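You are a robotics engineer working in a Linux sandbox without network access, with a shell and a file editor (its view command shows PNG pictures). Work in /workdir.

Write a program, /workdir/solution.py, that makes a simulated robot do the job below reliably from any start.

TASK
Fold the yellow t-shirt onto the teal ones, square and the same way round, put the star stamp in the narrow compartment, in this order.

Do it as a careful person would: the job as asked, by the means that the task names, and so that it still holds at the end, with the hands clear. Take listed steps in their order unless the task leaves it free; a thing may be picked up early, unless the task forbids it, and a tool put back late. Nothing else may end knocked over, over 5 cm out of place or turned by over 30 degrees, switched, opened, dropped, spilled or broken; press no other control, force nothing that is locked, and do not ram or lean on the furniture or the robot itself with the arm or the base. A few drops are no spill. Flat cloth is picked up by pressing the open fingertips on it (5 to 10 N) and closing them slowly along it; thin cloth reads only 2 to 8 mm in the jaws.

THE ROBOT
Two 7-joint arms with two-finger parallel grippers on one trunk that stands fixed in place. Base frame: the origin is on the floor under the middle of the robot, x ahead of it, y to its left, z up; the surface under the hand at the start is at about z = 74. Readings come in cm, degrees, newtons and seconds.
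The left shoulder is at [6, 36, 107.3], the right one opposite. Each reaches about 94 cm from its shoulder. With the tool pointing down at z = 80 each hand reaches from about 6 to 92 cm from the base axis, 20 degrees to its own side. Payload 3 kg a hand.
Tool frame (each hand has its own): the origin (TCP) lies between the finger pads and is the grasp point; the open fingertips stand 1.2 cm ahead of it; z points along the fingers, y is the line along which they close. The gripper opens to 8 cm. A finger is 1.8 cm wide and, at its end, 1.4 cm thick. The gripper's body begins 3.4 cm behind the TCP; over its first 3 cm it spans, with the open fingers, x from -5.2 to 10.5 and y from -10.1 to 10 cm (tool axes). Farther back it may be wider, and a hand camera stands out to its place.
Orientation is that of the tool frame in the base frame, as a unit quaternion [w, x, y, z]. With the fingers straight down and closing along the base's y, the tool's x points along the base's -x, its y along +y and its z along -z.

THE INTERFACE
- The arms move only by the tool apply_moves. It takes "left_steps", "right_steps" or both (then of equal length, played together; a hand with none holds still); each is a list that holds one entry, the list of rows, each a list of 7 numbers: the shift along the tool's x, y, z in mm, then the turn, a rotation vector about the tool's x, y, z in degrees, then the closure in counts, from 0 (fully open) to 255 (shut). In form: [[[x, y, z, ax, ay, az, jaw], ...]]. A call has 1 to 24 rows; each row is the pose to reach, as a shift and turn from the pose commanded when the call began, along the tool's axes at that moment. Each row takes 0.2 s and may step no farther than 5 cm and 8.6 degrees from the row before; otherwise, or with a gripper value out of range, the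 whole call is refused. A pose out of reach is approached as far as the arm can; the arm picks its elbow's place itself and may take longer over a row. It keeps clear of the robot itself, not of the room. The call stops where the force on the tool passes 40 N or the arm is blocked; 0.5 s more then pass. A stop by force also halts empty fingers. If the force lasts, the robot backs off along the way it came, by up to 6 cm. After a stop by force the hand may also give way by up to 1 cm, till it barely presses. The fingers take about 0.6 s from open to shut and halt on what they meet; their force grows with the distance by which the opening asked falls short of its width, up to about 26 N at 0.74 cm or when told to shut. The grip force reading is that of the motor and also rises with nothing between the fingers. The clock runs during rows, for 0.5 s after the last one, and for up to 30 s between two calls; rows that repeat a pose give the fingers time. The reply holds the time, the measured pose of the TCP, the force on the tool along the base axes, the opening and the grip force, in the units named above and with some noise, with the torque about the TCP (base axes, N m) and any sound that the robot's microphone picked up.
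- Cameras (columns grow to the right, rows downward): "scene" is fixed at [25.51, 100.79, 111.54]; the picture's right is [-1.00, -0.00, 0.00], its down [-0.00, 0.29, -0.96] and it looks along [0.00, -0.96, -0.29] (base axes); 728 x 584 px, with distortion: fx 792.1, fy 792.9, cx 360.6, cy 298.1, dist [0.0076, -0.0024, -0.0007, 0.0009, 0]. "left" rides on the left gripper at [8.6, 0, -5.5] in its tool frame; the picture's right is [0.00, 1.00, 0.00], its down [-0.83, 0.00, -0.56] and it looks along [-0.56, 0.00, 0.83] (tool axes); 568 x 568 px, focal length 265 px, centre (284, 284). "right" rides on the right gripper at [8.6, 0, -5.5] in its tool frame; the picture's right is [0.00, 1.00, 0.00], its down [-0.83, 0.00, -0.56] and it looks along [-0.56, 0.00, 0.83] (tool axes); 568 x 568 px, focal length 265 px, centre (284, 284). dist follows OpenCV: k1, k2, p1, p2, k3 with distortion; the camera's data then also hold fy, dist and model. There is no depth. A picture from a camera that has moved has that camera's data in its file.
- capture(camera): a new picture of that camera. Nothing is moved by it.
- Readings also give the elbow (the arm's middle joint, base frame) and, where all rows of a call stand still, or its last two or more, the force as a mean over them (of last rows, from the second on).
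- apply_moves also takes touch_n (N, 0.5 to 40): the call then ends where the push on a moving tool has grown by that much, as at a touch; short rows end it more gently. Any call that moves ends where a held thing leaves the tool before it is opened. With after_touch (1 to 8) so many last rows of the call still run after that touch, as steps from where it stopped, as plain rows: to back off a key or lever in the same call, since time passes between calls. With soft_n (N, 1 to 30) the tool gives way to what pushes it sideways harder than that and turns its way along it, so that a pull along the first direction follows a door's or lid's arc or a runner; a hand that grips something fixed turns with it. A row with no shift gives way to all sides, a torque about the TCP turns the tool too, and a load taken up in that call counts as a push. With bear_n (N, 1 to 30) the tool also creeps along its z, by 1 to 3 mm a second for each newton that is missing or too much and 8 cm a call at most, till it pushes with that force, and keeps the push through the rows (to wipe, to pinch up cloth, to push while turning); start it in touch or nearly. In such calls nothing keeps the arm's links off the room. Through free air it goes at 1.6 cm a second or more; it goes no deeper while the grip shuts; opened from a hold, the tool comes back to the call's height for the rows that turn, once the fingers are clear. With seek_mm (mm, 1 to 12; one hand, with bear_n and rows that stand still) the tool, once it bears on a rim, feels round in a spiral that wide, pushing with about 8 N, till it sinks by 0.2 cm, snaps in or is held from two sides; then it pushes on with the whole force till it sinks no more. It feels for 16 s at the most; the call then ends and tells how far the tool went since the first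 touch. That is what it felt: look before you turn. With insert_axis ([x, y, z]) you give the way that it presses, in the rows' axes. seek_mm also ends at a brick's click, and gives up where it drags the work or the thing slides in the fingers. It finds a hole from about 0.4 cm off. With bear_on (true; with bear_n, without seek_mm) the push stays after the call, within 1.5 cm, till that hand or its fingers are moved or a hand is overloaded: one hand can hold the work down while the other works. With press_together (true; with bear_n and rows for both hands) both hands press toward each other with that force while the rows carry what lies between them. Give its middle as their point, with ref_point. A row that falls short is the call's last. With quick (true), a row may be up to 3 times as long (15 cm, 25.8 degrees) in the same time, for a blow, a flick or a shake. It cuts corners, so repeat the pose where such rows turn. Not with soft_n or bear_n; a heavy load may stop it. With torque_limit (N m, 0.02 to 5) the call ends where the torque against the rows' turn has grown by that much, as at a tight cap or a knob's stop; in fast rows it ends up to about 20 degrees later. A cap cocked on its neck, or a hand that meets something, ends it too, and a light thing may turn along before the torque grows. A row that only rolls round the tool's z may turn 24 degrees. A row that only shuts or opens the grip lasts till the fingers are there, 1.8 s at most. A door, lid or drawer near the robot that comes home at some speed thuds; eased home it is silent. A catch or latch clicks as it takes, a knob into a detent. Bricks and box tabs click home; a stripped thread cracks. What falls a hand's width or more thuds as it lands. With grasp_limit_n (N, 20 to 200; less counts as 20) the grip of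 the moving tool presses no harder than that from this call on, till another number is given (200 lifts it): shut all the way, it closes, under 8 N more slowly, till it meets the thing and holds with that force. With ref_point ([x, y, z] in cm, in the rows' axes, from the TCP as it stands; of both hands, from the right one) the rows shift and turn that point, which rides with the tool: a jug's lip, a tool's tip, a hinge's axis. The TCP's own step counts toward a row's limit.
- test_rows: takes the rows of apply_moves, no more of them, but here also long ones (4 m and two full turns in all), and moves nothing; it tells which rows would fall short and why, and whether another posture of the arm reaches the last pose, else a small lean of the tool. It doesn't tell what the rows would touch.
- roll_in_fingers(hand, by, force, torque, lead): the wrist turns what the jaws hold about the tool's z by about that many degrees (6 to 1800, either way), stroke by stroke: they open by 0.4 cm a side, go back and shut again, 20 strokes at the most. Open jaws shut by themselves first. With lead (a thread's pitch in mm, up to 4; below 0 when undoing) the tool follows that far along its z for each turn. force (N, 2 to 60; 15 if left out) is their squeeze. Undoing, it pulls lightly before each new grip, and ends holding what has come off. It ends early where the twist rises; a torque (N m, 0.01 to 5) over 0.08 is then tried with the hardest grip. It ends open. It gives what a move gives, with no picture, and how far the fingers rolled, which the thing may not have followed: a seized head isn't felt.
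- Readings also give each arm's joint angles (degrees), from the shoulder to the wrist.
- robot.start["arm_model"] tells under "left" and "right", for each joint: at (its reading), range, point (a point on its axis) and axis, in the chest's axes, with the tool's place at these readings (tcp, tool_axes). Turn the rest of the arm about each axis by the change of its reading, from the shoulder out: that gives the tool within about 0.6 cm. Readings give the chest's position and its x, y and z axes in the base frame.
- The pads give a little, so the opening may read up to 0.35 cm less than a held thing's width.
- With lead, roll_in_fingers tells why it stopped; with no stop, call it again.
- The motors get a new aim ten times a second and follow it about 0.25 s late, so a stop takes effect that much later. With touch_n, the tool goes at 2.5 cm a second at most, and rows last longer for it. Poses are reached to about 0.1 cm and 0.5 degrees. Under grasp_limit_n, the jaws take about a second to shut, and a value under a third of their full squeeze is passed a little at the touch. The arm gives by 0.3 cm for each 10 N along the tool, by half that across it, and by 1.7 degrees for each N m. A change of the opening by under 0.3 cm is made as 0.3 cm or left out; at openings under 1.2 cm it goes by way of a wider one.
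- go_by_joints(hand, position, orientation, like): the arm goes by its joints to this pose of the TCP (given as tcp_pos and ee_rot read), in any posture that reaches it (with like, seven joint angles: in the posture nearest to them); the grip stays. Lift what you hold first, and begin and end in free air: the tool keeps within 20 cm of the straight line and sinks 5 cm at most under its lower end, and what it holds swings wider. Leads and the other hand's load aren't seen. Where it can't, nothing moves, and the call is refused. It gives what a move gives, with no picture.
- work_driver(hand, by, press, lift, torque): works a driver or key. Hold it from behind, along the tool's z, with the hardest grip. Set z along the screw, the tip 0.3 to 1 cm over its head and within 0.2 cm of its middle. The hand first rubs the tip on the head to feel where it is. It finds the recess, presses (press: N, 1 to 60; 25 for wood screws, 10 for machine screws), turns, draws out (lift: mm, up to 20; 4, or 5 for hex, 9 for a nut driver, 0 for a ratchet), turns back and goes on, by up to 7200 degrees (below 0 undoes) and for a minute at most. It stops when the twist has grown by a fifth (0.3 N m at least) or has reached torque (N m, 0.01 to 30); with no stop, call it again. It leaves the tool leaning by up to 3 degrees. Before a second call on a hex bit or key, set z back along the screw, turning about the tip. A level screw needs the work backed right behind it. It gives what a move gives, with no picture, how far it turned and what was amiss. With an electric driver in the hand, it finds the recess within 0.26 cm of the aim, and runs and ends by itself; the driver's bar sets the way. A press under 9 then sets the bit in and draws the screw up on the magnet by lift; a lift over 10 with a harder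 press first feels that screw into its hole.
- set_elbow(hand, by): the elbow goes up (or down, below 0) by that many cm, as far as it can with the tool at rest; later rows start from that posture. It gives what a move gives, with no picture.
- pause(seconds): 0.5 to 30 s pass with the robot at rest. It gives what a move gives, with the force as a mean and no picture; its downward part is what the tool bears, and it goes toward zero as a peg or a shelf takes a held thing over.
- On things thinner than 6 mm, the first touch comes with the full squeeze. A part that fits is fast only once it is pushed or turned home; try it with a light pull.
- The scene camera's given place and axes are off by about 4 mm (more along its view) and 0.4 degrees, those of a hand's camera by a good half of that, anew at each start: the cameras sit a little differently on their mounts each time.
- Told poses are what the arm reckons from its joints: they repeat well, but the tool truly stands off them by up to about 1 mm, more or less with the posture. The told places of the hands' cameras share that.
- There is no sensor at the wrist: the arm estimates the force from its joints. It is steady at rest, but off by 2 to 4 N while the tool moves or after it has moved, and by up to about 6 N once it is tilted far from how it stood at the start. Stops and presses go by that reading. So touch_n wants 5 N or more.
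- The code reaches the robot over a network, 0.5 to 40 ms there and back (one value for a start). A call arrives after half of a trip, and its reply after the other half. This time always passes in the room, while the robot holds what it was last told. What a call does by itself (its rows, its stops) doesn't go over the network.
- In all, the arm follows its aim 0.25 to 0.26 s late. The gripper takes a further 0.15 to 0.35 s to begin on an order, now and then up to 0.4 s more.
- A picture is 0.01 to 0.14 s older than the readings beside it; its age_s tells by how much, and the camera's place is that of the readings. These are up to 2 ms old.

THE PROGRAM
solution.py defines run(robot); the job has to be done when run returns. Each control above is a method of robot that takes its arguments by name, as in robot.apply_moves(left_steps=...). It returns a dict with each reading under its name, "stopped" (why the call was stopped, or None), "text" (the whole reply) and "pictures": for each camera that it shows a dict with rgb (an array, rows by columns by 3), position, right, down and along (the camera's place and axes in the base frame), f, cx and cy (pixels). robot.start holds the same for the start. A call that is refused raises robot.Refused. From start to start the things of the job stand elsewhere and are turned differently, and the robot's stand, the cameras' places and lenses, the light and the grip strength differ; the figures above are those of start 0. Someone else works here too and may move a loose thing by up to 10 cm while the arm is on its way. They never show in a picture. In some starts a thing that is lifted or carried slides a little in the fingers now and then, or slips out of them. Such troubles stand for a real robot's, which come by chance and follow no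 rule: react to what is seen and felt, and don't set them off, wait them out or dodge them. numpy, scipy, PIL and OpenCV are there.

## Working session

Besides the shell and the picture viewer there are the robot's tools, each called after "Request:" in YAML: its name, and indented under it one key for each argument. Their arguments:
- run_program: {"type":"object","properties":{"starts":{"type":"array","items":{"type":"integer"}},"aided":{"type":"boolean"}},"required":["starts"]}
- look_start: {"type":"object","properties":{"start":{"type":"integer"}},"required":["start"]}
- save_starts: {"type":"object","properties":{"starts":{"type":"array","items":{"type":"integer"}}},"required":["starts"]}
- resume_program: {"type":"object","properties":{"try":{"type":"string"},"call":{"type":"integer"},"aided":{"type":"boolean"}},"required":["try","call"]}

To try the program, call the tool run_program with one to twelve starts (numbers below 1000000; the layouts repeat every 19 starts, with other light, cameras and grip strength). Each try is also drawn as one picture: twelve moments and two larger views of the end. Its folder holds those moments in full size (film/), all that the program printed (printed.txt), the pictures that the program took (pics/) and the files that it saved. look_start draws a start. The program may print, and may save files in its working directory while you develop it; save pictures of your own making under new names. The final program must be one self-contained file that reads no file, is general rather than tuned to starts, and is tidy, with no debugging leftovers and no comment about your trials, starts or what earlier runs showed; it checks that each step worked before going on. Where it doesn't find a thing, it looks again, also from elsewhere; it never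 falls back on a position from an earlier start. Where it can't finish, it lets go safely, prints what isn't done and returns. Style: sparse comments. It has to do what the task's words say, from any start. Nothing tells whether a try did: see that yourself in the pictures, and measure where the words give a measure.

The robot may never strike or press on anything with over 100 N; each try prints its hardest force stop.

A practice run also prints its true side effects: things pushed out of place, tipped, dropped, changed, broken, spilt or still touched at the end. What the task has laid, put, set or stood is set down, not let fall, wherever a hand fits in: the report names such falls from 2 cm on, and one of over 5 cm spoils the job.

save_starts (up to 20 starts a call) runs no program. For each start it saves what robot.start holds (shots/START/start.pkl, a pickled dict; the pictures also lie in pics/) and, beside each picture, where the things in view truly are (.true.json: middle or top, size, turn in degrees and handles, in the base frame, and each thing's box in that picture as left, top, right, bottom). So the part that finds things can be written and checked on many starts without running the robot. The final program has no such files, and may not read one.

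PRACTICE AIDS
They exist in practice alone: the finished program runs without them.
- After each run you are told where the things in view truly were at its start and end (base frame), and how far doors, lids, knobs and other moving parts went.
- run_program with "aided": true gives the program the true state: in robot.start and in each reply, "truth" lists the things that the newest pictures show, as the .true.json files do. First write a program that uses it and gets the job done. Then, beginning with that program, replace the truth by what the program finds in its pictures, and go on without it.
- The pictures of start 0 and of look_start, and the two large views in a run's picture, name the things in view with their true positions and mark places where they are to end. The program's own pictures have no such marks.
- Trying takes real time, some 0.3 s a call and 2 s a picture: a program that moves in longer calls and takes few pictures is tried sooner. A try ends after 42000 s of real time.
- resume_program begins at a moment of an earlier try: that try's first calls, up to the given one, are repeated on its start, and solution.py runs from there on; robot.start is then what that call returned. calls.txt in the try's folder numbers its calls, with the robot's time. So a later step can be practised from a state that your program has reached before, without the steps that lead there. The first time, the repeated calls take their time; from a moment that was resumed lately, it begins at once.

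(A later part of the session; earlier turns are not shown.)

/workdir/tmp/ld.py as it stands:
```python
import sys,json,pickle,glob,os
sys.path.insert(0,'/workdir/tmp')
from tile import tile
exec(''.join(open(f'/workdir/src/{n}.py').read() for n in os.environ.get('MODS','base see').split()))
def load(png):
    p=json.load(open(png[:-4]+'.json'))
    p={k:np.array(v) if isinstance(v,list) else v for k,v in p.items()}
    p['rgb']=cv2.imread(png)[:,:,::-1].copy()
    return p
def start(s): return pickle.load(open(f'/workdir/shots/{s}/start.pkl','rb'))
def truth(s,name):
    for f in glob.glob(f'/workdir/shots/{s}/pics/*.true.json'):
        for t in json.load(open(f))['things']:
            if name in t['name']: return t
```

```bash
cd /workdir && cat src/shape.py src/act.py
```

```text
# Half the outline of a t-shirt as (along, across), from the middle of the hem to the back of the neck.
HALF_SHIRT = np.array([[0, 0], [0, 15.3], [24.6, 15.6], [24.8, 19.8], [33.3, 24.6], [38, 15], [43, 4.8], [42, 0]])
HEM, SLEEVE, NECK = HALF_SHIRT[1], HALF_SHIRT[4], HALF_SHIRT[6]
KEY_POINTS = [point * [1, side] for point in (HEM, SLEEVE) for side in (1, -1)]
BEND = 1.0


class Pattern:
    """The flat shirt's outline, its corners and the distance from it."""

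    def __init__(self, half):
        mask = np.zeros((700, 800), np.uint8)
        self.polygon = np.vstack([half, half[-2:0:-1] * [1, -1]])
        cv2.fillPoly(mask, [np.round(self.pixel(self.polygon)).astype(np.int32)], 1)
        self.depth = (cv2.distanceTransform(mask, cv2.DIST_L2, 5) - cv2.distanceTransform(1 - mask, cv2.DIST_L2, 5)) / 10
        ends = zip(self.polygon, np.roll(self.polygon, -1, 0))
        self.edge = np.vstack([np.linspace(a, b, max(1, round(np.linalg.norm(b - a) / 1.2)), endpoint=False) for a, b in ends])
        self.corners = corners(outline_of(self.polygon[::-1]))

    @staticmethod
    def pixel(points):
        return points[..., ::-1] * 10 + [400, 130]

    def inside(self, points):
        pixel = self.pixel(points)
        held = np.clip(pixel, 0, [799, 699])
        return sample(self.depth, held) - np.linalg.norm(pixel - held, axis=-1) / 10


PATTERN = Pattern(HALF_SHIRT)


class Lie:
    """How the shirt lies: the middle of its hem, its heading, and one straight crease beyond which it is turned over."""

    def __init__(self, cloth, values):
        self.values = np.asarray(values, float)
        self.origin, self.axes = self.values[:2], np.array([heading(values[2]), heading(values[2] + 90)])
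        self.normal, self.offset = heading(values[3]), values[4] + heading(values[3]) @ cloth.centre
        self.cloth = cloth

    def beyond(self, xy):
        return xy @ self.normal - self.offset

    def mirrored(self, xy):
        return xy - (2 * self.beyond(xy) + BEND)[..., None] * self.normal

    def place(self, points):
        """Where points of the pattern lie."""
        xy = self.origin + np.asarray(points, float) @ self.axes
        return np.where((self.beyond(xy) > -BEND / 2)[..., None], self.mirrored(xy), xy)

    def layers(self, xy):
        """How far places lie inside the part before the crease and inside the part beyond it."""
        return [PATTERN.inside((q - self.origin) @ self.axes.T) for q in (xy, self.mirrored(xy))]

    def misfit(self):
        edge = self.cloth.edge[::4]
        return np.r_[np.minimum(np.maximum(*self.layers(edge)), -self.beyond(edge)),
                     np.minimum(self.cloth.inside(self.place(PATTERN.edge)), 0)]

    @property
    def error(self):
        return float(np.sqrt(np.mean(np.minimum(self.misfit() ** 2, 16))))

    @property
    def turned_over(self):
        """How far the body of the shirt reaches beyond the crease."""
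        body = PATTERN.polygon[np.abs(PATTERN.polygon[:, 1]) < HEM[1] + 1]
        return float(np.max(self.beyond(self.origin + body @ self.axes)))

    @property
    def is_flat(self):
        return self.error < 1.0 and self.turned_over < 2.5

    def crease_at(self, along):
        """How far to the left of the shirt's middle the crease runs."""
        return -self.beyond(self.origin + along * self.axes[0]) / (self.normal @ self.axes[1] + 1e-9)

    def other_way(self):
        """The same lie, with the part beyond the crease taken as the one that stayed."""
        x, y, turn, normal, offset = self.values
        return Lie(self.cloth, [*self.mirrored(self.origin), wrap(2 * normal + 180 - turn), normal, offset])


def fit_lie(cloth):
    """The lie that explains the outline best."""
    hull = cv2.approxPolyDP(cv2.convexHull(cloth.edge.astype(np.float32)), 0.8, True)[:, 0]
    creases = [(0.0, 100.0)]
    for a, b in sorted(zip(hull, np.roll(hull, -1, 0)), key=lambda e: -np.linalg.norm(e[1] - e[0]))[:5]:
        normal = unit(left_of(b - a))
        normal *= np.sign(normal @ (a - cloth.centre))
        creases.append((bearing(normal), normal @ (a - cloth.centre)))
    guesses = []
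    for seen in cloth.corners:
        for own in PATTERN.corners:
            turn = bearing(seen.inward) - bearing(own.inward)
            origin = seen.p - own.p @ [heading(turn), heading(turn + 90)]
            guesses += [Lie(cloth, [*origin, turn, *crease]) for crease in creases]
    fits = [optimize.least_squares(lambda v: Lie(cloth, v).misfit(), guess.values, loss="soft_l1", f_scale=0.5,
                                   x_scale=[1, 1, 3, 3, 1], diff_step=1e-3, max_nfev=25).x
            for guess in sorted(guesses, key=lambda lie: lie.error)[:14]]
    best = min((Lie(cloth, v) for v in fits), key=lambda lie: lie.error, default=None)
    return best.other_way() if best and best.beyond(best.origin + NECK[0] / 2 * best.axes[0]) > 0 else best


class Bench(Arms):
    """The hands at the table: looking, pinching, hanging and laying cloth."""

    def __init__(self, robot):
        super().__init__(robot)
        self.table = 74.0
        self.near = self.wall = self.pile = None

    def parked(self, h):
        return Pose([60, 46 * SIDE[h], self.table + 22], 0, [0, 0], 8)

    def view_pose(self, target, height, back=0.0):
        """The camera this high over the table, with the target in the middle of the free part of its picture."""
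        eye = np.array([np.clip(target[0] - back, 34, 70 - 0.35 * height), max(target[1], (self.wall or -60) + 16)])
        tilt = np.array([math.degrees(math.atan2(target[0] - eye[0], height)) - 18, 0.0])
        return Pose(at(eye, self.table + height) - tool_axes(0, tilt) @ [8.6, 0, -5.5], 0, tilt, 8)

    def raised(self, h, height):
        p = self.pos(h)
        return Pose(at(p, max(p[2], self.table + height)))

    def park(self, h):
        if np.linalg.norm(self.pos(h) - self.parked(h).p) > 2:
            self.go(**{h: [self.raised(h, 14), self.parked(h)]})

    def view(self, h, target, height, back=0.0):
        """A picture from above, with the other hand out of the way."""
        self.park(OTHER[h])
        self.go(**{h: [self.raised(h, 14), self.view_pose(target, height, back)]})
        self.upright()
        return self.picture(h)

    def look(self, target, height=54, level=0.4):
        """Find the shirt, first at the target and then all over the table."""
        places = [([55, -35], 58), ([55, 20], 58), ([85, -25], 50), ([85, 25], 50)]
        for _ in range(7):
            cloth = Cloth(self.view("right" if target[1] < 4 else "left", target, height), self.table + level)
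            if cloth.found and cloth.whole:
                return cloth
            if cloth.found:
                target, height = cloth.centre, min(height + 8, 60)
            elif places:
                target, height = places.pop(0)
        if not cloth.found:
            raise Trouble("the yellow shirt is not in view")
        return cloth

    def find_table(self):
        for target, height, back in (([44, -42], 44, 6), ([38, -45], 36, 0), ([55, -45], 56, 15)):
            near, wall = table_limits(self.view("right", target, height, back), self.table)
            self.near, self.wall = self.near or near, self.wall or wall
            if self.near and self.wall:
                return
        raise Trouble("the table's edges are not in view")

    def find_pile(self):
        targets = [[55, 22], [60, 45], [60, 0], [75, 22]]
        for target in targets if self.pile is None else [self.pile.centre] + targets:
            first = self.view("left", np.add(target, [0, 9]), 44, 10)
            teal = teal_mask(first["rgb"], unhidden(first))
            if teal.any():
                middle = on_plane(first, np.argwhere(teal).mean(0)[::-1], self.table + 4)
                pile = find_pile([first, self.view("left", middle, 34)])
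                if pile is not None and 0 < pile.top - self.table < 20:
                    self.pile = pile
                    log(self, f"pile {pile.centre.round(2)} {pile.turn:.1f} {pile.size.round(2)} ends {pile.end(-1):.2f} {pile.end(1):.2f} top {pile.top:.2f}", False)  #DBG
                    return
        raise Trouble("the teal shirts are not in view")

    @property
    def tray_side(self):
        """y of the tray's corner that is farthest to the right."""
        length, width = self.pile.size / 2
        return min(self.pile.place([[-length - 8.5, -width - 2.3], [length + 2.5, -width - 2.3]])[:, 1])

    @property
    def lane(self):
        """y of the middle of the free stretch between the tray and the wall."""
        return float(np.clip(self.tray_side - 27, self.wall + 38, -12))

    def clear_of_room(self, pose, floor):
        axes = tool_axes(pose.yaw, pose.tilt)
        body = pose.p + HAND_BOX @ axes.T
        wrist = pose.p - TOOL_LENGTH * axes[:, 2]
        return min(body[:, 1].min(), wrist[1] - 8) > self.wall + 1.5 and body[:, 2].min() > floor + 1.0

    def pinch_poses(self, h, p, across):
        """Every pose in which this hand can close along `across` at p, with its fingertips nearly level."""
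        poses = []
        for yaw in bearing(across) + np.arange(-450, 451, 180):
            if self.wrist_allows(h, p, yaw):
                out = heading(self.azimuth(h, p)) * (1 if self.stretch(h, p, np.zeros(2)) > ARM_FOLDED else -1)
                ahead, aside = (way * np.sign(way @ out) for way in (heading(yaw), heading(yaw + 90)))
                leans = sorted(((a, b) for a in range(32) for b in (0, 3, 6)), key=lambda lean: lean[0] + 5 * lean[1])
                tries = (Pose(p, yaw, a * ahead + b * aside) for a, b in leans)
                poses.append(next((q for q in tries if self.reaches(h, p, q.tilt) and self.clear_of_room(q, p[2] - TIP)), None))
        return [q for q in poses if q]

    def pinch_pose(self, h, xy, across, prefer=0.0, slack=0, level=0.0):
        if xy[0] < self.near - 1:
            return None
        xy = np.array([max(xy[0], self.near + 1.5), xy[1]])
        for turn in sorted(range(-slack, slack + 1, 15), key=abs):
            poses = self.pinch_poses(h, at(xy, self.table + level + TIP), heading(bearing(across) + turn))
            if poses:
                return min(poses, key=lambda q: abs(q.yaw - prefer) + 3 * np.linalg.norm(q.tilt))
        return None

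    def pinch(self, poses, cloth=None, width=3.5, above=1.0, still=None):
        """Press the open fingertips on the cloth and shut them; the finger on the side `still` keeps its place."""
        self.go(**{h: [self.raised(h, 10), q._replace(p=q.p + 10 * UP, gap=width)] for h, q in poses.items()})
        if cloth is not None and cloth.has_moved(self.picture(next(iter(poses)))):
            raise Trouble("the shirt has been moved")
        self.go(**{h: Pose(q.p + above * UP) for h, q in poses.items()})
        for h, q in poses.items():
            self.move(**{h: Pose(q.p - 1.0 * UP)}, step=0.2, touch_n=6)
            log(self, f"touch {h} z={self.pos(h)[2]:.2f} f={self.state[h + '_force'][2]}", False)  #DBG
        ways = {}
        for h in poses:
            line = self.axes(h)[:2, 1]
            shift = np.zeros(2) if still is None else line * np.sign(line @ still) * width / 2
            ways[h] = [Pose(self.pos(h) + at(k * shift, 0), gap=(1 - k) * width) for k in (0, 0, 0, 0.2, 0.4, 0.6, 0.8, 1)]
        self.move(**ways, hold=2, bear_n=8)
        log(self, "pinched")  #DBG
        self.check_holds(poses, "the pinch caught no cloth")

    def holds(self, h):
        return self.aim_gap[h] == 0 and self.gap(h) > 0.05

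    def check_holds(self, hands, trouble="the shirt slipped from the fingers"):
        if not all(self.holds(h) for h in hands):
            raise Trouble(trouble)

    def wipe_off(self, hands, way, width=3.0):
        """Open the fingers and draw them off over the edge that they held, which lays it flat."""
        path = ((0, 0, 0.8), (0.4, 0, 1.6), (1.2, 0, width), (2.2, 0, width), (3.2, 0.4, width), (3.8, 2, width), (3.8, 9, width))
        self.go(**{h: [Pose(self.pos(h) + at(way * s, z), gap=gap) for s, z, gap in path] for h in hands})

    def put_down(self):
        """Lay what hangs from the hands on the table and let go of it."""
        holder = next((h for h in HANDS[::-1] if self.holds(h) and self.pos(h)[2] > self.table + 14), None)
        for h in HANDS:
            if h != holder:
                self.move(**{h: Pose(gap=max(self.aim_gap[h], 4))}, hold=2)
                self.move(**{h: [self.raised(h, 14), self.parked(h)] if holder else self.raised(h, 14)})
        if holder:
            x, y = max(self.near + 12, 44), max(self.lane, -18) if holder == "left" else self.lane
            self.move(**{holder: [self.raised(holder, 45), Pose([x + 18, y, self.table + 56], -60 * SIDE[holder], [0, 0]),
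                                  Pose([x + 16, y, self.table + 30]), Pose([x, y, self.table + 6])]})
            self.move(**{holder: Pose(gap=5)}, hold=2)
            self.move(**{holder: self.raised(holder, 16)})
        self.upright()

    def level_pose(self, target, distance, yaw, tilt, rise=0.0):
        """The left hand pointing at the target from the side."""
        return Pose(at(target[:2] - distance * heading(yaw), target[2] + rise), yaw, tilt * heading(yaw), 8)

    def take_lowest(self):
        """Let the shirt hang from the right hand and take its lowest tip with the left; gives the length between them."""
        top = np.array([max(self.near + 15, 50), max(self.lane, -22), self.table + 85])
        views = [self.level_pose(top - 46 * UP, 21, yaw, 58) for yaw in (-124, -56)]
        self.go(right=[self.raised("right", 30), Pose(top - 8 * UP, 45, [0, 0])],
                left=[self.raised("left", 30), views[0]._replace(p=views[0].p + [-6, 10, 0], tilt=views[0].tilt / 2)], ease=True)
        self.go(right=Pose(top), left=views[0], hold=4)
        for depth in (1.3, 2.2, 3.0):
            self.check_holds(["right"])
            pics = [self.picture("left")]
            self.go(left=[self.level_pose(top - 46 * UP, 23, -90, 58), views[1]])
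            tip = lowest_point(pics + [self.picture("left")], self.pos("right"))
            if tip is None or tip[2] < self.table + 24:
                raise Trouble("the hanging shirt has no tip to take")
            log(self, f"tip {tip.round(1)}")  #DBG
            below, grip = (self.level_pose(tip, -0.3, -95, 112, rise) for rise in (-6, depth))
            self.go(left=[self.level_pose(tip, 16, -95, 100, -5), below._replace(gap=6.5)])
            self.go(left=[grip._replace(gap=6.5), Pose(), Pose(gap=0)], step=2.5, hold=3)
            log(self, "took")  #DBG
            if self.holds("left"):
                return np.linalg.norm(self.pos("left") - self.pos("right"))
            self.go(left=[Pose(gap=8), below, self.level_pose(tip, 16, -95, 100, -5), views[0]], hold=3)
        raise Trouble("the hanging tip was missed")

    def side_by_side(self, span, x, height, yaws):
        return {h: Pose([x, self.lane + SIDE[h] * span / 2, self.table + height], yaws[h], [0, 0]) for h in HANDS}

    def lay(self, span, drop, yaws):
        """Lay the shirt that hangs from both hands on the table, drawing it toward the robot."""
        end = max(self.near + 5.5, 38)
        reach = self.shoulder["left"][0] + math.sqrt(90.5 ** 2 - (self.lane + span / 2 - self.shoulder["left"][1]) ** 2)
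        far = min(end + drop + 6, reach)
        self.go(**self.side_by_side(span, far, drop + 4, yaws), ease=True, hold=2)
        log(self, "hangs")  #DBG
        self.check_holds(HANDS)
        path = [self.side_by_side(span, x, z, yaws) for x, z in ((far - 1, drop - 1), (far - 8, drop - 8), (end + 7, 7.5), (end + 2.5, 3.5), (end, 2.0))]
        self.go(**{h: [q[h] for q in path] for h in HANDS}, step=3.5)
        log(self, "laid")  #DBG
        self.wipe_off(HANDS, heading(180))
```

```bash
cd /workdir && cat src/fold.py src/dbg.py tmp/e16.py tmp/e7.py
```

```text
class Spoilt(Trouble):
    """The shirt does not lie as it should and has to be spread out anew."""


class Folder(Bench):
    """Spreads the shirt out face down, folds it and lays it on the pile."""

    def __init__(self, robot):
        super().__init__(robot)
        self.spot = np.array([62.0, -42.0])
        self.missed = []
        self.lie = None

    def open_corner(self, lie, point):
        """The corner of the outline that is this point of the pattern and nothing else."""
        xy = lie.place(point)
        others = lie.place([q for q in KEY_POINTS if np.any(q != point)])
        seen = min(lie.cloth.corners, key=lambda c: np.linalg.norm(c.p - xy))
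        alone = np.linalg.norm(others - xy, axis=1).min() > 8 and min(lie.layers(xy[None]))[0] < 2.0
        return seen if alone and np.linalg.norm(seen.p - xy) < 8.0 else None

    def pair_grips(self, lie, point):
        """Pinches for both hands at this point of the pattern and at its twin."""
        pair = [self.open_corner(lie, point * [1, side]) for side in (1, -1)]
        if not all(pair):
            return None
        pair.sort(key=lambda c: -c.p[1])
        line = pair[0].p - pair[1].p
        poses = {h: self.pinch_pose(h, c.p + 1.7 * c.inward, left_of(line), bearing(line) - 90 - 90 * SIDE[h], slack=45)
                 for h, c in zip(HANDS, pair)}
        return poses if all(poses.values()) and abs(wrap(bearing(line) - 90)) < 65 else None

    def lay_by_pair(self, lie, poses, span, drop):
        line = (poses["left"].p - poses["right"].p)[:2]
        inward = left_of(line) * np.sign(left_of(line) @ (lie.cloth.centre - poses["left"].p[:2]))
        show(self, "pair", lie.cloth, [q.p for q in poses.values()], lie)  #DBG
        self.pinch(poses, lie.cloth, still=inward)
        yaws = {h: poses[h].yaw - (bearing(line) - 90) for h in HANDS}
        up = self.side_by_side(span - 1, max(self.near + 20, 58), drop + 5, yaws)
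        self.go(**{h: [self.raised(h, 10), up[h]] for h in HANDS})
        self.lay(span, drop, yaws)

    def lay_by_diagonal(self, cloth, wish):
        """Lift the shirt by a corner, at best the one near `wish`, take the far end too and lay it out."""
        options = []
        for corner in cloth.corners:
            pose = self.pinch_pose("right", corner.p + 1.3 * corner.inward, left_of(corner.inward), slack=45)
            if pose:
                options.append((corner.angle / 4 + np.linalg.norm(corner.p - wish) + 40 * sum(
                    np.linalg.norm(corner.p - spot) < 2 for spot in self.missed), corner.p, pose))
        if not options:
            return self.fetch(cloth)
        _, spot, pose = min(options, key=lambda o: o[0])
        self.missed.append(spot)
        show(self, "heap", cloth, [pose.p])  #DBG
        self.pinch({"right": pose}, width=3.8, above=3.0)
        span = min(self.take_lowest() + 0.5, 2 * (self.lane - self.wall) - 22)
        yaws = {"left": -90, "right": 90}
        up = self.side_by_side(span - 4, max(self.near + 20, 58), 44, yaws)
        self.go(right=[Pose((self.pos("right") + up["right"].p) / 2), up["right"]],
                left=[Pose((self.pos("left") + up["left"].p) / 2, tilt=self.pose("left").tilt / 2), up["left"]])
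        self.lay(span, 32, yaws)
        self.missed = []

    def fetch(self, cloth):
        """Pinch the shirt wherever a hand can and bring it to the free stretch."""
        inner = from_map(np.argwhere(cloth.depth > 1.5)[::40, ::-1])
        for xy in sorted(inner, key=lambda q: np.linalg.norm(q - [self.near + 15, self.lane])):
            for h in HANDS[::-1]:
                level = self.pile.top - self.table if self.pile.outside(xy) < 10 else 0.0
                pose = self.pinch_pose(h, xy, heading(90), slack=90, level=level)
                if pose:
                    self.pinch({h: pose}, width=5.0, above=6.0)
                    self.go(**{h: self.raised(h, 45)})
                    return self.put_down()
        raise Trouble("the shirt is out of reach")

    def study(self, height=54):
        cloth = self.look(self.spot, height)
        self.spot = cloth.centre
        lie = fit_lie(cloth)
        if lie: log(self, f"fit err={lie.error:.2f} v={lie.values.round(1).tolist()} area={cloth.area:.0f} over={lie.turned_over:.1f}")  #DBG
        return cloth, lie if lie is not None and lie.error < 1.2 else None

    def spread(self):
        """One move toward the shirt lying flat and face down, hem to the robot; True once it does."""
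        cloth, lie = self.study()
        self.spot = np.array([max(self.near, 34) + 22, self.lane])
        if lie is None:
            if cloth.area < 600:
                cloth = self.look(cloth.centre, 32, 0.6)
            self.lay_by_diagonal(cloth, cloth.centre + 14 * heading(115))
            return False
        sleeves = sorted(lie.place([SLEEVE, SLEEVE * [1, -1]]), key=lambda p: -p[1])
        if lie.is_flat and abs(wrap(lie.values[2])) < 15 and lie.origin[0] > self.near + 0.5:
            if not any(stars(cloth.rgb, cloth.mask)):
                self.lie = lie
                return True
            self.lay_by_diagonal(cloth, sleeves[0])
            return False
        for point, drop in ((HEM, NECK[0]), (SLEEVE, SLEEVE[0] + 1)):
            poses = self.pair_grips(lie, point)
            if poses:
                self.lay_by_pair(lie, poses, 2 * point[1] - 2.2, drop)
                return False
        self.lay_by_diagonal(cloth, sleeves[1])
        return False

    def arc(self, h, start, end, shares, low, lean=0.0):
        """Poses on the arch from start to end that rolls a flap over, as far as the hand can follow it."""
        first, way = self.pose(h), []
        reach, across = np.linalg.norm(end - start) / 2, unit(end - start)
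        for k in shares:
            z = self.table + 2 + k * (low - 2) + 0.75 * reach * math.sin(k * math.pi)
            q = Pose(at(start + across * reach * (1 - math.cos(k * math.pi)), z), first.yaw, (1 - k) * first.tilt - k * lean * across)
            fits = self.clear_of_room(q._replace(tilt=self.lean_to_reach(h, q.p, q.tilt)), self.table + 0.3)
            way.append(q if fits or not way else way[-1])
        return way

    def fold_side(self, lie, side, crease, along):
        """Fold the left side (1) or the right side (-1) of the shirt, with its sleeve, onto its back."""
        out = side * left_of(along)
        far = "left" if side > 0 else "right"
        edge = lie.cloth.edge
        hem = min(lie.cloth.corners, key=lambda c: np.linalg.norm(c.p - lie.place(HEM * [1, side]))).p
        sleeve = edge[np.argmax(edge @ (out + 0.3 * along))]
        poses = {far: self.pinch_pose(far, sleeve - 1.2 * out - 0.4 * along, out, slack=30),
                 OTHER[far]: self.pinch_pose(OTHER[far], hem - 0.6 * out + 1.0 * along, out, slack=30)}
        show(self, "side", lie.cloth, [q.p for q in poses.values() if q], lie)  #DBG
        if not all(poses.values()):
            raise Spoilt("the side of the shirt is out of reach")
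        self.pinch(poses, lie.cloth, still=-out)
        draw = out * (np.clip(min(self.tray_side - 4.5, 4) - hem[1], 0.5, 12) if side > 0 else 0.5)
        self.go(**{h: [Pose(self.pos(h) + 0.7 * UP), Pose(self.pos(h) + at(draw, 3.5 if h == far else 0.8))] for h in HANDS}, step=3.0)
        self.check_holds(HANDS)
        ways = {}
        for h in HANDS:
            start = self.pos(h)[:2]
            end = start - out * (2 * (start - crease - draw) @ out - BEND)
            ways[h] = self.arc(h, start, end, np.linspace(0.1, 1, 10), 2.3, 18 if side < 0 and h != far else 0)
        self.go(**ways, hold=1)
        log(self, "over")  #DBG
        self.wipe_off(HANDS, -out)
        self.spot = lie.cloth.centre + draw - 4 * out

    def fold_left(self):
        lie, self.lie = self.lie or self.study()[1], None
        if lie is None or not lie.is_flat or abs(wrap(lie.values[2])) > 20:
            raise Spoilt("the shirt does not lie flat")
        self.fold_side(lie, 1, lie.origin + lie.axes[1] * (self.pile.size[1] / 2 - 0.1), lie.axes[0])
        return True

    def fold_right(self):
        cloth, lie = self.study(50)
        half = self.pile.size[1] / 2
        off = [] if lie is None else [lie.crease_at(along) - half - BEND / 2 for along in (0, NECK[0])]
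        log(self, f"left crease off {np.round(off, 1)}", False)  #DBG
        if not off or max(np.abs(off)) > 3.5:
            show(self, "bad", cloth, lie=lie)  #DBG
            raise Spoilt("the left side is not folded well")
        self.fold_side(lie, -1, lie.origin + [NECK[0], 0.1 - half + 0.6 * off[1]] @ lie.axes, -left_of(lie.normal))
        return True

    def folded(self, length, height, level):
        """The shirt and its box, if it is a rectangle of this length and of the pile's width."""
        cloth = self.look(self.spot, height, level)
        self.spot = cloth.centre
        box = Box(cloth.edge, heading(0))
        show(self, "box", cloth, box=box)  #DBG
        log(self, f"box {box.centre.round(1)} {box.turn:.1f} {box.size.round(1)} ends {box.end(-1):.1f} {box.end(1):.1f} bulge {box.bulge:.1f} dent {box.dent:.1f}")  #DBG
        if abs(box.end(1) - box.end(-1) - length) > 3.0 or abs(box.size[1] - self.pile.size[1] - 0.7) > 2.6 or box.bulge > 2.5:
            raise Spoilt("the shirt is not folded square")
        return cloth, box

    @property
    def pile_length(self):
        return self.pile.end(1) - self.pile.end(-1) + 0.4

    def fold_half(self):
        """Draw the strip within the left hand's reach and lay its hem just short of the collar."""
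        cloth, strip = self.folded(NECK[0], 45, 0.8)
        along, hem, neck = strip.axes[0], strip.end(-1), strip.end(1)
        poses = {h: self.pinch_pose(h, strip.place([hem + 0.8, SIDE[h] * 7.7]), along, strip.turn - 90 * SIDE[h]) for h in HANDS}
        if not all(poses.values()):
            raise Spoilt("the hem is out of reach")
        self.pinch(poses, cloth, still=along)
        held = {h: strip.local(self.pos(h)[:2]) for h in HANDS}
        grip = np.mean([own[0] for own in held.values()])
        for draw in np.arange(0.0, 24.0, 0.5):
            if (self.reaches("left", at(strip.place([neck - draw - 1.5, 0]), self.table + 2), -5 * along)
                    or strip.place([neck - draw - self.pile_length, 0])[0] < self.near + 3):
                break
        height = float(np.clip((max(self.near - 4, 29) - strip.place([grip - draw, 0])[0]) / 0.42, 3, 19))
        back = grip - draw + 0.42 * height
        self.go(**{h: [Pose(self.pos(h) + UP), Pose(at(strip.place([back, held[h][1]]), self.table + 1 + height))] for h in HANDS}, step=3.0)
        log(self, f"drawn {draw} at height {height:.1f}")  #DBG
        self.check_holds(HANDS)

        def arch(tip, shares):
            end = tip - 2.0 - (grip - hem)
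            start = grip + tip - neck
            return {h: self.arc(h, strip.place([start, held[h][1]]), strip.place([end, held[h][1]]), shares, 3.0) for h in HANDS}

        self.go(**arch(neck - draw, [0.45, 0.55, 0.65]), hold=2)
        views = [Cloth(self.picture(h), cloth.z - 0.4) for h in HANDS]
        tips = [strip.local(view.edge)[:, 0].max() for view in views if view.found]
        log(self, f"neck seen {np.round(tips, 1)} expected {neck - draw:.1f}")  #DBG
        tip = float(np.median([t for t in tips if abs(t - neck + draw) < 7] or [neck - draw]))
        self.go(**arch(tip, [0.75, 0.85, 0.93, 1.0]), step=3.5, hold=1)
        log(self, "halved")  #DBG
        self.wipe_off(HANDS, along)
        self.spot = strip.place([tip - self.pile_length / 2, 0])
        return True

    def stack(self):
        """Lift the packet by its open end, turn it round and lay it on the pile, fold first."""
        self.find_pile()
        cloth, packet = self.folded(self.pile_length, 36, 1.0)
        along, end = packet.axes[0], packet.end(1)
        pose = self.pinch_pose("left", packet.place([end - 3.6, 0]), along, packet.turn - 90, level=0.3)
        if pose is None:
            raise Spoilt("the folded shirt is out of reach")
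        self.park("right")
        self.pinch({"left": pose._replace(tilt=pose.tilt - 4 * along)}, cloth, width=3.6, above=2.5, still=-along)
        grip = packet.local(self.pos("left")[:2])[0]
        hang = grip - packet.end(-1)
        self.go(left=[Pose(at(packet.place([grip - back * hang, 0]), self.table + 2 + up * hang), tilt=[0, 0])
                      for back, up in ((0.02, 0.1), (0.2, 0.45), (0.55, 0.8), (0.9, 1.1), (1.0, 1.5))], step=3.5, hold=2)
        log(self, "lifted")  #DBG
        snap(self, "scene")  #DBG
        self.check_holds(["left"])
        pile, yaw = self.pile, pose.yaw + 180 + wrap(self.pile.turn - packet.turn)
        foot = (pile.end(1) + pile.end(-1) - (end - packet.end(-1))) / 2
        self.go(left=Pose(at(pile.place([foot - 0.5, 0]), pile.top + hang + 7), yaw), ease=True, hold=5)
        log(self, "turned")  #DBG
        snap(self, "scene")  #DBG
        self.check_holds(["left"])
        self.go(left=[Pose(at(pile.place([foot + ahead * hang, 0]), pile.top + 2.6 + up * hang))
                      for ahead, up in ((-0.03, 1.0), (0.05, 0.87), (0.42, 0.62), (0.86, 0.22), (1.0, 0.0))], step=2.5, hold=1)
        log(self, "stacked")  #DBG
        snap(self, "scene")  #DBG
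        self.wipe_off(["left"], pile.axes[0])
        return True


import time, json, pickle
T0=time.time()
LOG=[]
def tee(g):
    for t in g.state.get('truth',[]):
        if 'yellow' in t['name']: return t
def log(g,tag,full=True):
    t=tee(g)
    s=f"[{tag}] t={g.state['time_s']} c={getattr(g,'ncall',0)} r={time.time()-T0:.0f}"
    if full:
        s+=f" L={g.pos('left').round(1).tolist()} {g.gap('left')} R={g.pos('right').round(1).tolist()} {g.gap('right')}"+f" j={np.round(g.state['left_joint angles']).astype(int)[[0,1,2,6]].tolist()}{np.round(g.state['right_joint angles']).astype(int)[[0,1,2,6]].tolist()}"
        if t: s+=f"\n     own={t['own_corners']} neck={t['neck']} open={t['lies_open']} top={t['top_z']}"
    open('log.txt','a').write(s.replace(', ',',')+'\n')
_note=Arms.note
def note2(self,reply):
    self.ncall=getattr(self,'ncall',0)+1
    return _note(self,reply)
Arms.note=note2
NSHOW=[0]
def show(g,tag,cloth,pts=(),lie=None,box=None):
    lines=[lie.place(outline_of(PATTERN.polygon))] if lie else []
    if box: lines.append(box.place(box.size/2*np.array([[1,1],[1,-1],[-1,-1],[-1,1]])))
    im=cloth.rgb[:,:,::-1].copy(); im[cloth.known==0]//=2
    if cloth.found: cv2.polylines(im,[to_map(cloth.edge).round().astype(np.int32)],True,(255,0,0),1)
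    for l in lines: cv2.polylines(im,[to_map(l).round().astype(np.int32)],True,(0,160,0),1)
    for p in pts: cv2.circle(im,tuple(to_map(p[:2]).round().astype(int).tolist()),4,(0,0,255),1)
    t=tee(g)
    if t:
        for k,p in enumerate(t['own_corners']+[t['neck']]): cv2.putText(im,'01BAn'[k],tuple(to_map(p[:2]).round().astype(int).tolist()),0,0.4,(255,0,255),1)
    NSHOW[0]+=1
    c=to_map(cloth.centre if cloth.found else [55,-30]).astype(int)
    im=cv2.getRectSubPix(im,(360,360),(float(c[0]),float(c[1])))
    cv2.imwrite(f'v{NSHOW[0]:02d}_{tag}.png',im)
    pickle.dump((cloth.pic,t),open(f'v{NSHOW[0]:02d}_{tag}.pkl','wb'))
STARTS=[[47.78, 8.33], [66.24, 21.4], [40.93, 3.42], [62.84, 13.18], [56.32, 20.18], [62.12, 16.07], [47.88, 7.9], [56.12, 10.8], [59.52, 10.36], [54.21, 27.6], [58.55, 21.29], [40.78, 5.26], [49.71, 17.29], [53.48, 10.39], [56.11, 20.16], [52.8, 9.03], [61.87, 18.37], [64.1, 13.28], [58.08, 23.79]]

def which(robot):
    return int(np.argmin(np.linalg.norm(np.array(STARTS)-robot.start['left_tcp_pos'][:2],axis=1)))

def snap(g,*cams):
    for c in cams: g.robot.capture(camera=c); g.ncall+=1
def resume(robot,k):
    S=pickle.load(open(f'/workdir/shots/{k}/start.pkl','rb'))
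    robot.start.update({key:v for key,v in S.items() if key not in robot.start})
    g=Folder(robot)
    g.aim_gap={h:(0 if g.gap(h)<1.5 else g.gap(h)) for h in HANDS}
    return g

def log_wrong(a): open('log.txt','a').write(f'   (hover mismatch {a:.1f})\n')
def pile_of(g,k,run='011'):
    import glob
    fs=sorted(glob.glob(f'/workdir/runs/{run}_start{k}/pics/*left.png'))[1:3]
    pics=[{**{a:np.array(v) if isinstance(v,list) else v for a,v in json.load(open(f[:-4]+'.json')).items()},'rgb':cv2.imread(f)[:,:,::-1].copy()} for f in fs]
    g.pile=find_pile(pics)


def rim(box, axis, sign, at_other, band=0.9):
    near = (np.abs(box.own[:, 1 - axis] - at_other) < band) & (sign * box.own[:, axis] > 0)
    return float(np.median(box.own[near, axis]))


def fold_k(self):
    cloth, strip = self.folded(NECK[0], 45, 0.5)
    along, hem, neck = strip.axes[0], strip.end(-1), strip.end(1)
    poses = {}
    for h in HANDS:
        y = SIDE[h] * 7.6
        q = self.pinch_pose(h, strip.place([rim(strip, 0, 1, y) - 1.0, y]), along, strip.turn - 90 * SIDE[h], slack=15)
        log(self, f"{h} {rim(strip, 0, 1, y):.1f} {q}", False)
        poses[h] = q._replace(tilt=q.tilt - 2 * along)
    self.pinch(poses, cloth, width=4.0, still=-along)
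    held = {h: strip.local(self.pos(h)[:2]) for h in HANDS}
    grip = np.mean([own[0] for own in held.values()])
    end = hem - 0.7 + neck - grip
    for shares in (np.linspace(0.1, 0.6, 6), np.linspace(0.7, 0.8, 2), np.linspace(0.9, 1, 2)):
        self.go(**{h: [q._replace(yaw=strip.turn - 90 * SIDE[h], tilt=[0, 0]) for q in self.arc(h, strip.place([grip, held[h][1]]), strip.place([end, held[h][1]]), shares, 3.0)] for h in HANDS}, step=3.5, hold=1)
        log(self, "arc"); snap(self, "scene")
    self.wipe_off(HANDS, -along)
    self.spot = strip.place([hem + 11, 0])


def turn_round(self):
    cloth, packet = self.folded(self.pile_length - 0.8, 36, 1.0)
    along = packet.axes[0]
    pose = self.pinch_pose("right", packet.place([packet.end(1) - 0.9, 0]), heading(packet.turn + 15), packet.turn + 105)
    self.pinch({"right": pose}, cloth, above=2.0, still=-along)
    radius = 16.0
    pivot = self.pos("right")[:2] - radius * along
    pivot += along * max(0.0, max(self.near + 23, 56) - pivot[0])
    z = self.pos("right")[2] + 0.7
    turns = np.linspace(0, -178 - packet.turn, 13)
    self.go(right=[Pose(at(pivot + radius * heading(packet.turn + a), z), pose.yaw + a) for a in turns], step=3.0)
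    log(self, "spun")
    self.wipe_off(["right"], heading(180))
    self.spot = pivot - 8 * heading(0)


def stack5(self):
    cloth, packet = self.folded(self.pile_length - 0.8, 36, 0.6)
    along = packet.axes[0]
    poses = {}
    for h in HANDS:
        y = SIDE[h] * 7.6
        q = self.pinch_pose(h, packet.place([rim(packet, 0, 1, y) - 1.2, y]), along, packet.turn - 90 * SIDE[h], level=0.3)
        poses[h] = q._replace(tilt=q.tilt - 7 * along)
    self.pinch(poses, cloth, width=4.2, above=2.0, still=-along)
    held = {h: packet.local(self.pos(h)[:2]) for h in HANDS}
    grip = np.mean([own[0] for own in held.values()])
    hang = grip - packet.end(-1)
    for steps in (((0.0, 0.1), (0.1, 0.4)), ((0.4, 0.85), (0.5, 1.15), (0.5, 1.5))):
        self.go(**{h: [Pose(at(packet.place([grip - back * hang, held[h][1]]), self.table + 2 + up * hang), tilt=[0, 0])
                  for back, up in steps] for h in HANDS}, step=3.5, hold=2)
        log(self, "lifted"); snap(self, "scene")
    self.check_holds(HANDS)
    pile = self.pile
    foot = (pile.end(1) + pile.end(-1) - (packet.end(1) - packet.end(-1))) / 2
    self.go(**{h: Pose(at(pile.place([foot - 2.5, held[h][1]]), pile.top + hang + 7), pile.turn - 90 * SIDE[h]) for h in HANDS}, ease=True, hold=3)
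    log(self, "over pile"); snap(self, "scene")
    self.check_holds(HANDS)
    for steps in (((-0.13, 0.88), (0.15, 0.86), (0.45, 0.66)), ((0.8, 0.28), (0.92, 0.08), (0.97, 0.02))):
        self.go(**{h: [Pose(at(pile.place([foot + ahead * hang, held[h][1]]), pile.top + 2.8 + up * hang), tilt=[0, 0])
                  for ahead, up in steps] for h in HANDS}, step=2.5, hold=1)
        log(self, "stacked"); snap(self, "scene")
    self.wipe_off(HANDS, pile.axes[0])


def run(robot):
    g = resume(robot,3); g.near,g.wall=24.6,-69.4; pile_of(g,3); g.spot=np.array([57,-12.])
    try:
        fold_k(g)
        turn_round(g)
        stack5(g)
        cloth=Cloth(g.view('left',g.pile.centre,34),g.pile.top+1.5); show(g,'end',cloth,box=g.pile); snap(g,'scene'); log(g,'end')
    except Trouble as e:
        log(g, "TROUBLE " + str(e)); print("TROUBLE", e)


def run(robot):
    g = Folder(robot); g.missed=[]; g.lie=None
    try:
        g.find_pile(); g.find_table(); g.spot=np.array([62,-42.])
        log(g,f"limits {g.near} {g.wall} tray {g.tray_side:.1f} lane {g.lane:.1f}",False)
        for i in range(5):
            try:
                if g.spread(): break
            except Trouble as e:
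                log(g, "TROUBLE " + str(e)); g.put_down()
        else: raise Trouble('never flat')
        g.fold_left(); g.fold_right()
        cloth=g.look(g.spot,45,0.8); show(g,'strip',cloth,box=Box(cloth.edge,[1,0])); log(g,'end')
    except Trouble as e:
        log(g, "TROUBLE " + str(e)); print("TROUBLE", e)
```

```bash
cd /workdir && ls -t tmp | head -60; ls runs | tr '\n' ' '; cat tmp/c3.py; python3 tmp/c3.py; cat tmp/tile.py
```

```text
t.png
v3.py
e16.py
e15.py
v2.py
e14.py
e13.py
e12.py
c9.py
e11.py
e10.py
v1.py
e9.py
e8.py
m2.py
s1.py
y1.py
m1.py
k5.py
p1.py
f2.py
c5.py
e7.py
fold_zlay.py
act_old.py
k3.py
c4.py
e6.py
e5.py
f1.py
c3.py
fake.py
dry
kin.py
d1.py
e4.py
c2.py
o.png
h.png
c1.py
ld.py
e3.py
k2.py
e2.py
tile.py
e1.py
m15.png
m10.png
m5.png
m0.png
mont.py
002_start0 003_start0 003_start3 003_start5 004_start0 004_start1 004_start2 004_start3 004_start4 004_start5 005_start0 005_start1 005_start11 005_start16 005_start2 005_start3 005_start6 005_start9 006_start0 007_start0 008_start0 009_start0 010_start18 011_start0 011_start11 011_start16 011_start18 011_start2 011_start3 011_start6 011_start9 012_start0 013_start0 013_start2 013_start9 014_start3 015_start3 016_start3 017_start3 018_start3 019_start3 020_start3 021_start3 022_start3 023_start3 024_start3 from ld import *
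for s in range(19):
    S=start(s)
    lim=[table_limits({k:np.asarray(v) for k,v in S['pictures'][c].items()},74) for c in ('right',)][0]
    t=truth(s,'tray'); a=t['yaw']+90; c=np.array(t['centre'][:2]); d=heading(a)
    P=[c+i*16.5*d+j*11.5*left_of(d) for i in(-1,1) for j in(-1,1)]
    te=truth(s,'teal'); st=truth(s,'stamp'); y=truth(s,'yellow')
    others=set()
    for f in glob.glob(f'/workdir/shots/{s}/pics/*.true.json'):
        others|={(q['name'],tuple(q.get('centre',q.get('top')))) for q in json.load(open(f))['things'] if not any(k in q['name'] for k in('teal','yellow','tray','stamp','narrow'))}
    print(s,[None if v is None else round(v) for v in lim],'tray',c,round(a),'NR',P[0].round(),'FR',P[2].round(),'teal',te['centre'][:2],'stamp',st['centre'][:2],'heap',y['centre'][:2],others or '')
print(S['arm_model']['left']['range'])
0 [30, -69] tray [49.9 21.1] 0 NR [33. 10.] FR [66. 10.] teal [52.9, 21.0] stamp [35.4, 46.5] heap [67.3, -50.1] 
1 [None, -65] tray [52.1 22.9] -16 NR [33. 16.] FR [65.  7.] teal [55.0, 21.9] stamp [40.8, 49.8] heap [71.3, -41.3] 
2 [None, -75] tray [47.6 13.8] -19 NR [28.  8.] FR [59. -2.] teal [50.5, 12.6] stamp [33.5, 40.4] heap [59.5, -49.4] 
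3 [None, -69] tray [44.5 24.1] -1 NR [28. 13.] FR [61. 12.] teal [47.6, 23.9] stamp [32.0, 45.9] heap [63.2, -49.6] 
4 [35, -70] tray [56.4 19.1] 18 NR [44.  3.] FR [76. 13.] teal [59.3, 19.9] stamp [42.0, 45.1] heap [74.8, -48.6] 
5 [None, -69] tray [46.7 22.4] 18 NR [35.  6.] FR [66. 17.] teal [49.7, 23.2] stamp [34.2, 44.0] heap [59.7, -41.5] 
6 [35, -79] tray [55.7 13.4] 3 NR [40.  1.] FR [73.  3.] teal [58.8, 13.4] stamp [43.2, 34.9] heap [76.5, -55.8] 
7 [30, -79] tray [48.8 18.4] -1 NR [32.  7.] FR [65.  7.] teal [51.9, 18.1] stamp [36.7, 34.8] heap [61.3, -54.9] 
8 [30, -75] tray [51.9 16.1] -7 NR [34.  7.] FR [67.  3.] teal [54.9, 15.6] stamp [37.1, 40.2] heap [73.7, -53.7] 
9 [39, -65] tray [59.3 30. ] -5 NR [42. 20.] FR [75. 17.] teal [62.3, 29.6] stamp [49.4, 49.5] heap [70.1, -44.8] 
10 [40, -64] tray [60.2 29.1] -4 NR [43. 19.] FR [76. 16.] teal [63.2, 28.7] stamp [46.4, 48.9] heap [71.7, -38.8] 
11 [None, -80] tray [45.6 15.1] -8 NR [28.  6.] FR [60.  1.] teal [48.6, 14.5] stamp [36.2, 35.3] heap [61.3, -60.6] 
12 [35, -64] tray [57.2 26.6] -5 NR [40. 17.] FR [73. 14.] teal [60.2, 26.1] stamp [42.0, 47.0] heap [65.5, -46.6] 
13 [None, -70] tray [54.5 20.8] -4 NR [37. 10.] FR [70.  8.] teal [57.5, 20.4] stamp [43.5, 47.0] heap [72.5, -49.8] 
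14 [None, -64] tray [55.  28.7] -9 NR [37. 20.] FR [69. 15.] teal [58.0, 28.1] stamp [44.0, 51.3] heap [66.4, -48.1] 
15 [None, -69] tray [51.2 21.8] 14 NR [38.  7.] FR [70. 15.] teal [54.3, 22.3] stamp [36.8, 44.3] heap [72.7, -46.4] 
16 [39, -70] tray [60.1 18.6] 6 NR [45.  5.] FR [78.  9.] teal [63.2, 18.7] stamp [47.4, 41.6] heap [80.6, -44.7] 
17 [None, -75] tray [45.2 20.8] 11 NR [31.  6.] FR [64. 13.] teal [48.2, 21.2] stamp [35.8, 41.0] heap [63.6, -55.7] 
18 [None, -64] tray [46. 31.] -4 NR [29. 21.] FR [62. 18.] teal [49.1, 30.6] stamp [31.0, 47.5] heap [65.0, -44.1] 
[[-164.0, 164.0], [-99.0, 99.0], [-164.0, 164.0], [6.0, 174.0], [-164.0, 164.0], [-33.0, 179.0], [-209.0, 119.0]]
import sys,cv2,numpy as np,os
def tile(files,out,h=400,cols=4,label=True):
    ims=[]
    for f in files:
        im=cv2.imread(f) if isinstance(f,str) else f
        im=cv2.resize(im,(int(im.shape[1]*h/im.shape[0]),h),interpolation=cv2.INTER_AREA if im.shape[0]>h else cv2.INTER_CUBIC)
        if label and isinstance(f,str): cv2.putText(im,os.path.basename(f)[:-4],(3,14),0,0.45,(0,0,255),1)
        ims.append(im)
    rows=[np.hstack(ims[i:i+cols]) for i in range(0,len(ims),cols)]
    w=max(r.shape[1] for r in rows)
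    cv2.imwrite(out,np.vstack([np.pad(r,((0,0),(0,w-r.shape[1]),(0,0))) for r in rows]))
if __name__=='__main__':
    tile(sys.argv[3:],'/workdir/tmp/t.png',int(sys.argv[1]),int(sys.argv[2]))
```

```bash
cd /workdir && grep -l -i stamp tmp/*.py; cat shots/3/pics/*left*.true.json | head -c 2500; cat runs/024_start3/log.txt | tail -30 | cut -c1-260
```

```text
tmp/c3.py
tmp/s1.py
{"time_s": 0.0, "things": [{"name": "yellow t-shirt", "centre": [63.2, -49.6, 76.2], "corners": [[52.2, -51.5, 75.5], [63.7, -59.1, 75.6], [73.8, -46.3, 75.0], [57.5, -38.1, 74.5]], "top_z": 80.5, "own_corners": [[58.2, -52.0, 74.3], [63.6, -49.0, 74.2], [66.6, -55.7, 74.1], [58.6, -38.2, 74.2]], "lies_open": 0.22, "neck": [67.7, -46.0, 74.2]}, {"name": "star stamp", "centre": [32.0, 45.9, 77.1], "size": [3.8, 3.8, 6.3], "yaw": -84.0, "tilt": 0, "foot_top_z": [74.0, 80.3]}, {"name": "narrow compartment", "top": [31.7, 24.3, 74.5], "size": [21.0, 5.8], "yaw": -91.0}, {"name": "folded teal t-shirt", "centre": [47.6, 23.9, 77.6], "size": [18.9, 22.9, 2.1], "yaw": -90.0, "tilt": 0, "foot_top_z": [76.6, 78.7], "box": [301, 0, 524, 155]}, {"name": "folded teal t-shirt", "centre": [48.3, 23.9, 75.5], "size": [18.9, 22.9, 2.1], "yaw": -91.0, "tilt": 0, "foot_top_z": [74.3, 76.7], "box": [301, 114, 426, 155]}, {"name": "shirt tray", "centre": [44.5, 24.1, 74.8], "size": [23.0, 33.0, 1.6], "yaw": -91.0, "tilt": 0, "foot_top_z": [74.0, 75.6], "box": [280, 0, 536, 175]}]}     own=[[36.4,-15.3,75.4],[35.7,-7.9,75.2],[41.8,-15.9,76.3],[48.2,-17.5,74.9]] neck=[39.4,-12.0,76.6] open=0.26 top=78.7
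[upright left [-85.8,42.8,82.6,122.1,-49.7,62.6,22.8] -> [-10.5,8.2,0.1,125.8,-0.5,46.0,-10.1]] t=205.5 c=19 r=1261
[box [ 44.5 -11.8] -1.0 [19.9 18.9] ends -10.9 10.3 bulge 0.9 dent 0.9] t=205.5 c=20 r=1262 L=[59.9,46.0,96.0] 8.0 R=[51.7,-12.2,102.0] 7.95 j=[-10,8,0,-10][28,7,-3,21]
     own=[[36.3,-14.9,75.5],[35.6,-8.0,74.9],[41.8,-15.9,76.5],[48.2,-17.4,74.9]] neck=[34.7,-11.1,75.1] open=0.26 top=79.6
   (hover mismatch 5.3)
[touch right z=75.77 f=1.8] t=213.6 c=24 r=1303
[pinched] t=216.1 c=25 r=1335 L=[59.9,46.0,96.0] 8.0 R=[52.5,-12.3,75.6] 0.69 j=[-10,8,0,-10][23,31,3,-73]
     own=[[36.5,-15.1,75.5],[35.7,-8.0,74.9],[42.0,-16.0,76.5],[48.2,-17.5,74.9]] neck=[34.8,-11.2,75.0] open=0.26 top=79.3
[spun] t=225.9 c=27 r=1464 L=[59.9,46.0,96.0] 8.0 R=[40.0,-12.8,76.3] 0.38 j=[-10,8,0,-10][67,24,-24,73]
     own=[[56.7,-9.2,75.5],[57.8,-17.0,74.9],[51.0,-9.1,76.4],[44.6,-7.9,74.9]] neck=[58.6,-13.1,75.2] open=0.26 top=79.0
[upright right [68.9,16.0,-49.0,109.4,17.9,78.1,12.5] -> [13.4,11.1,10.9,109.8,5.1,76.0,22.3]] t=233.6 c=30 r=1489
[box [ 48.6 -13.6] 1.5 [20.4 19.2] ends -10.9 10.9 bulge 0.7 dent 0.9] t=233.6 c=31 r=1490 L=[59.9,46.0,96.0] 8.0 R=[54.4,-12.4,102.0] 8.0 j=[-10,8,0,-10][13,11,11,22]
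     own=[[56.7,-9.2,75.5],[57.8,-17.0,74.9],[51.1,-9.0,76.4],[44.6,-7.9,74.9]] neck=[58.6,-13.1,75.1] open=0.27 top=78.8
   (hover mismatch 6.8)
[touch left z=75.87 f=0.1] t=241.5 c=35 r=1529
[touch right z=75.76 f=3.3] t=244.5 c=36 r=1560
[pinched] t=247.1 c=37 r=1598 L=[54.8,-5.9,76.0] 0.8 R=[55.6,-21.0,75.9] 0.62 j=[21,48,21,-40][3,32,12,-69]
     own=[[54.8,-9.3,75.6],[57.5,-17.3,75.1],[51.0,-9.1,76.2],[44.6,-7.9,74.9]] neck=[57.3,-12.5,76.9] open=0.25 top=79.1
[lifted] t=248.6 c=38 r=1619 L=[53.1,-5.9,82.6] 0.67 R=[53.6,-21.1,82.7] 0.46 j=[22,36,20,-35][2,18,14,-68]
     own=[[52.8,-9.2,82.1],[55.5,-17.3,81.6],[50.3,-9.4,78.4],[45.0,-7.9,74.9]] neck=[55.3,-12.7,83.6] open=0.24 top=85.5
[lifted] t=251.0 c=40 r=1650 L=[46.3,-6.1,102.3] 0.67 R=[46.6,-21.2,102.3] 0.46 j=[18,10,29,-38][3,-17,17,-77]
     own=[[46.2,-9.5,101.8],[48.7,-17.6,101.9],[45.2,-10.3,95.4],[46.1,-7.5,89.5]] neck=[48.5,-12.9,103.3] open=0.1 top=104.8
[over pile] t=254.8 c=42 r=1693 L=[34.0,31.5,102.0] 0.67 R=[34.3,16.5,101.9] 0.46 j=[6,-48,3,-83][24,14,40,-22]
     own=[[33.9,28.2,101.5],[36.4,20.1,101.5],[32.9,27.4,95.0],[33.9,30.2,89.3]] neck=[36.2,24.8,103.0] open=0.1 top=104.5
[stacked] t=257.2 c=44 r=1724 L=[44.4,31.7,91.8] 0.67 R=[44.6,16.5,91.9] 0.46 j=[4,-12,2,-83][25,32,32,-24]
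     own=[[44.2,28.4,91.3],[46.7,20.3,91.1],[41.8,28.0,85.2],[40.1,30.3,80.3]] neck=[46.5,24.9,92.9] open=0.19 top=94.4
[stacked] t=259.4 c=46 r=1760 L=[53.6,31.8,80.9] 0.77 R=[53.7,16.7,80.8] 0.48 j=[3,18,2,-84][28,51,25,-29]
     own=[[53.4,28.5,80.5],[55.0,20.7,79.8],[48.1,28.3,80.8],[42.7,30.6,79.5]] neck=[55.6,25.0,82.1] open=0.25 top=83.8
[end] t=269.7 c=52 r=1810 L=[53.8,24.2,100.1] 7.98 R=[59.9,-46.1,95.7] 8.0 j=[11,5,2,11][-13,9,3,-10]
     own=[[55.5,28.4,80.2],[55.7,20.9,79.4],[48.7,28.4,80.8],[43.5,30.7,79.5]] neck=[57.7,24.7,78.8] open=0.28 top=82.6
```

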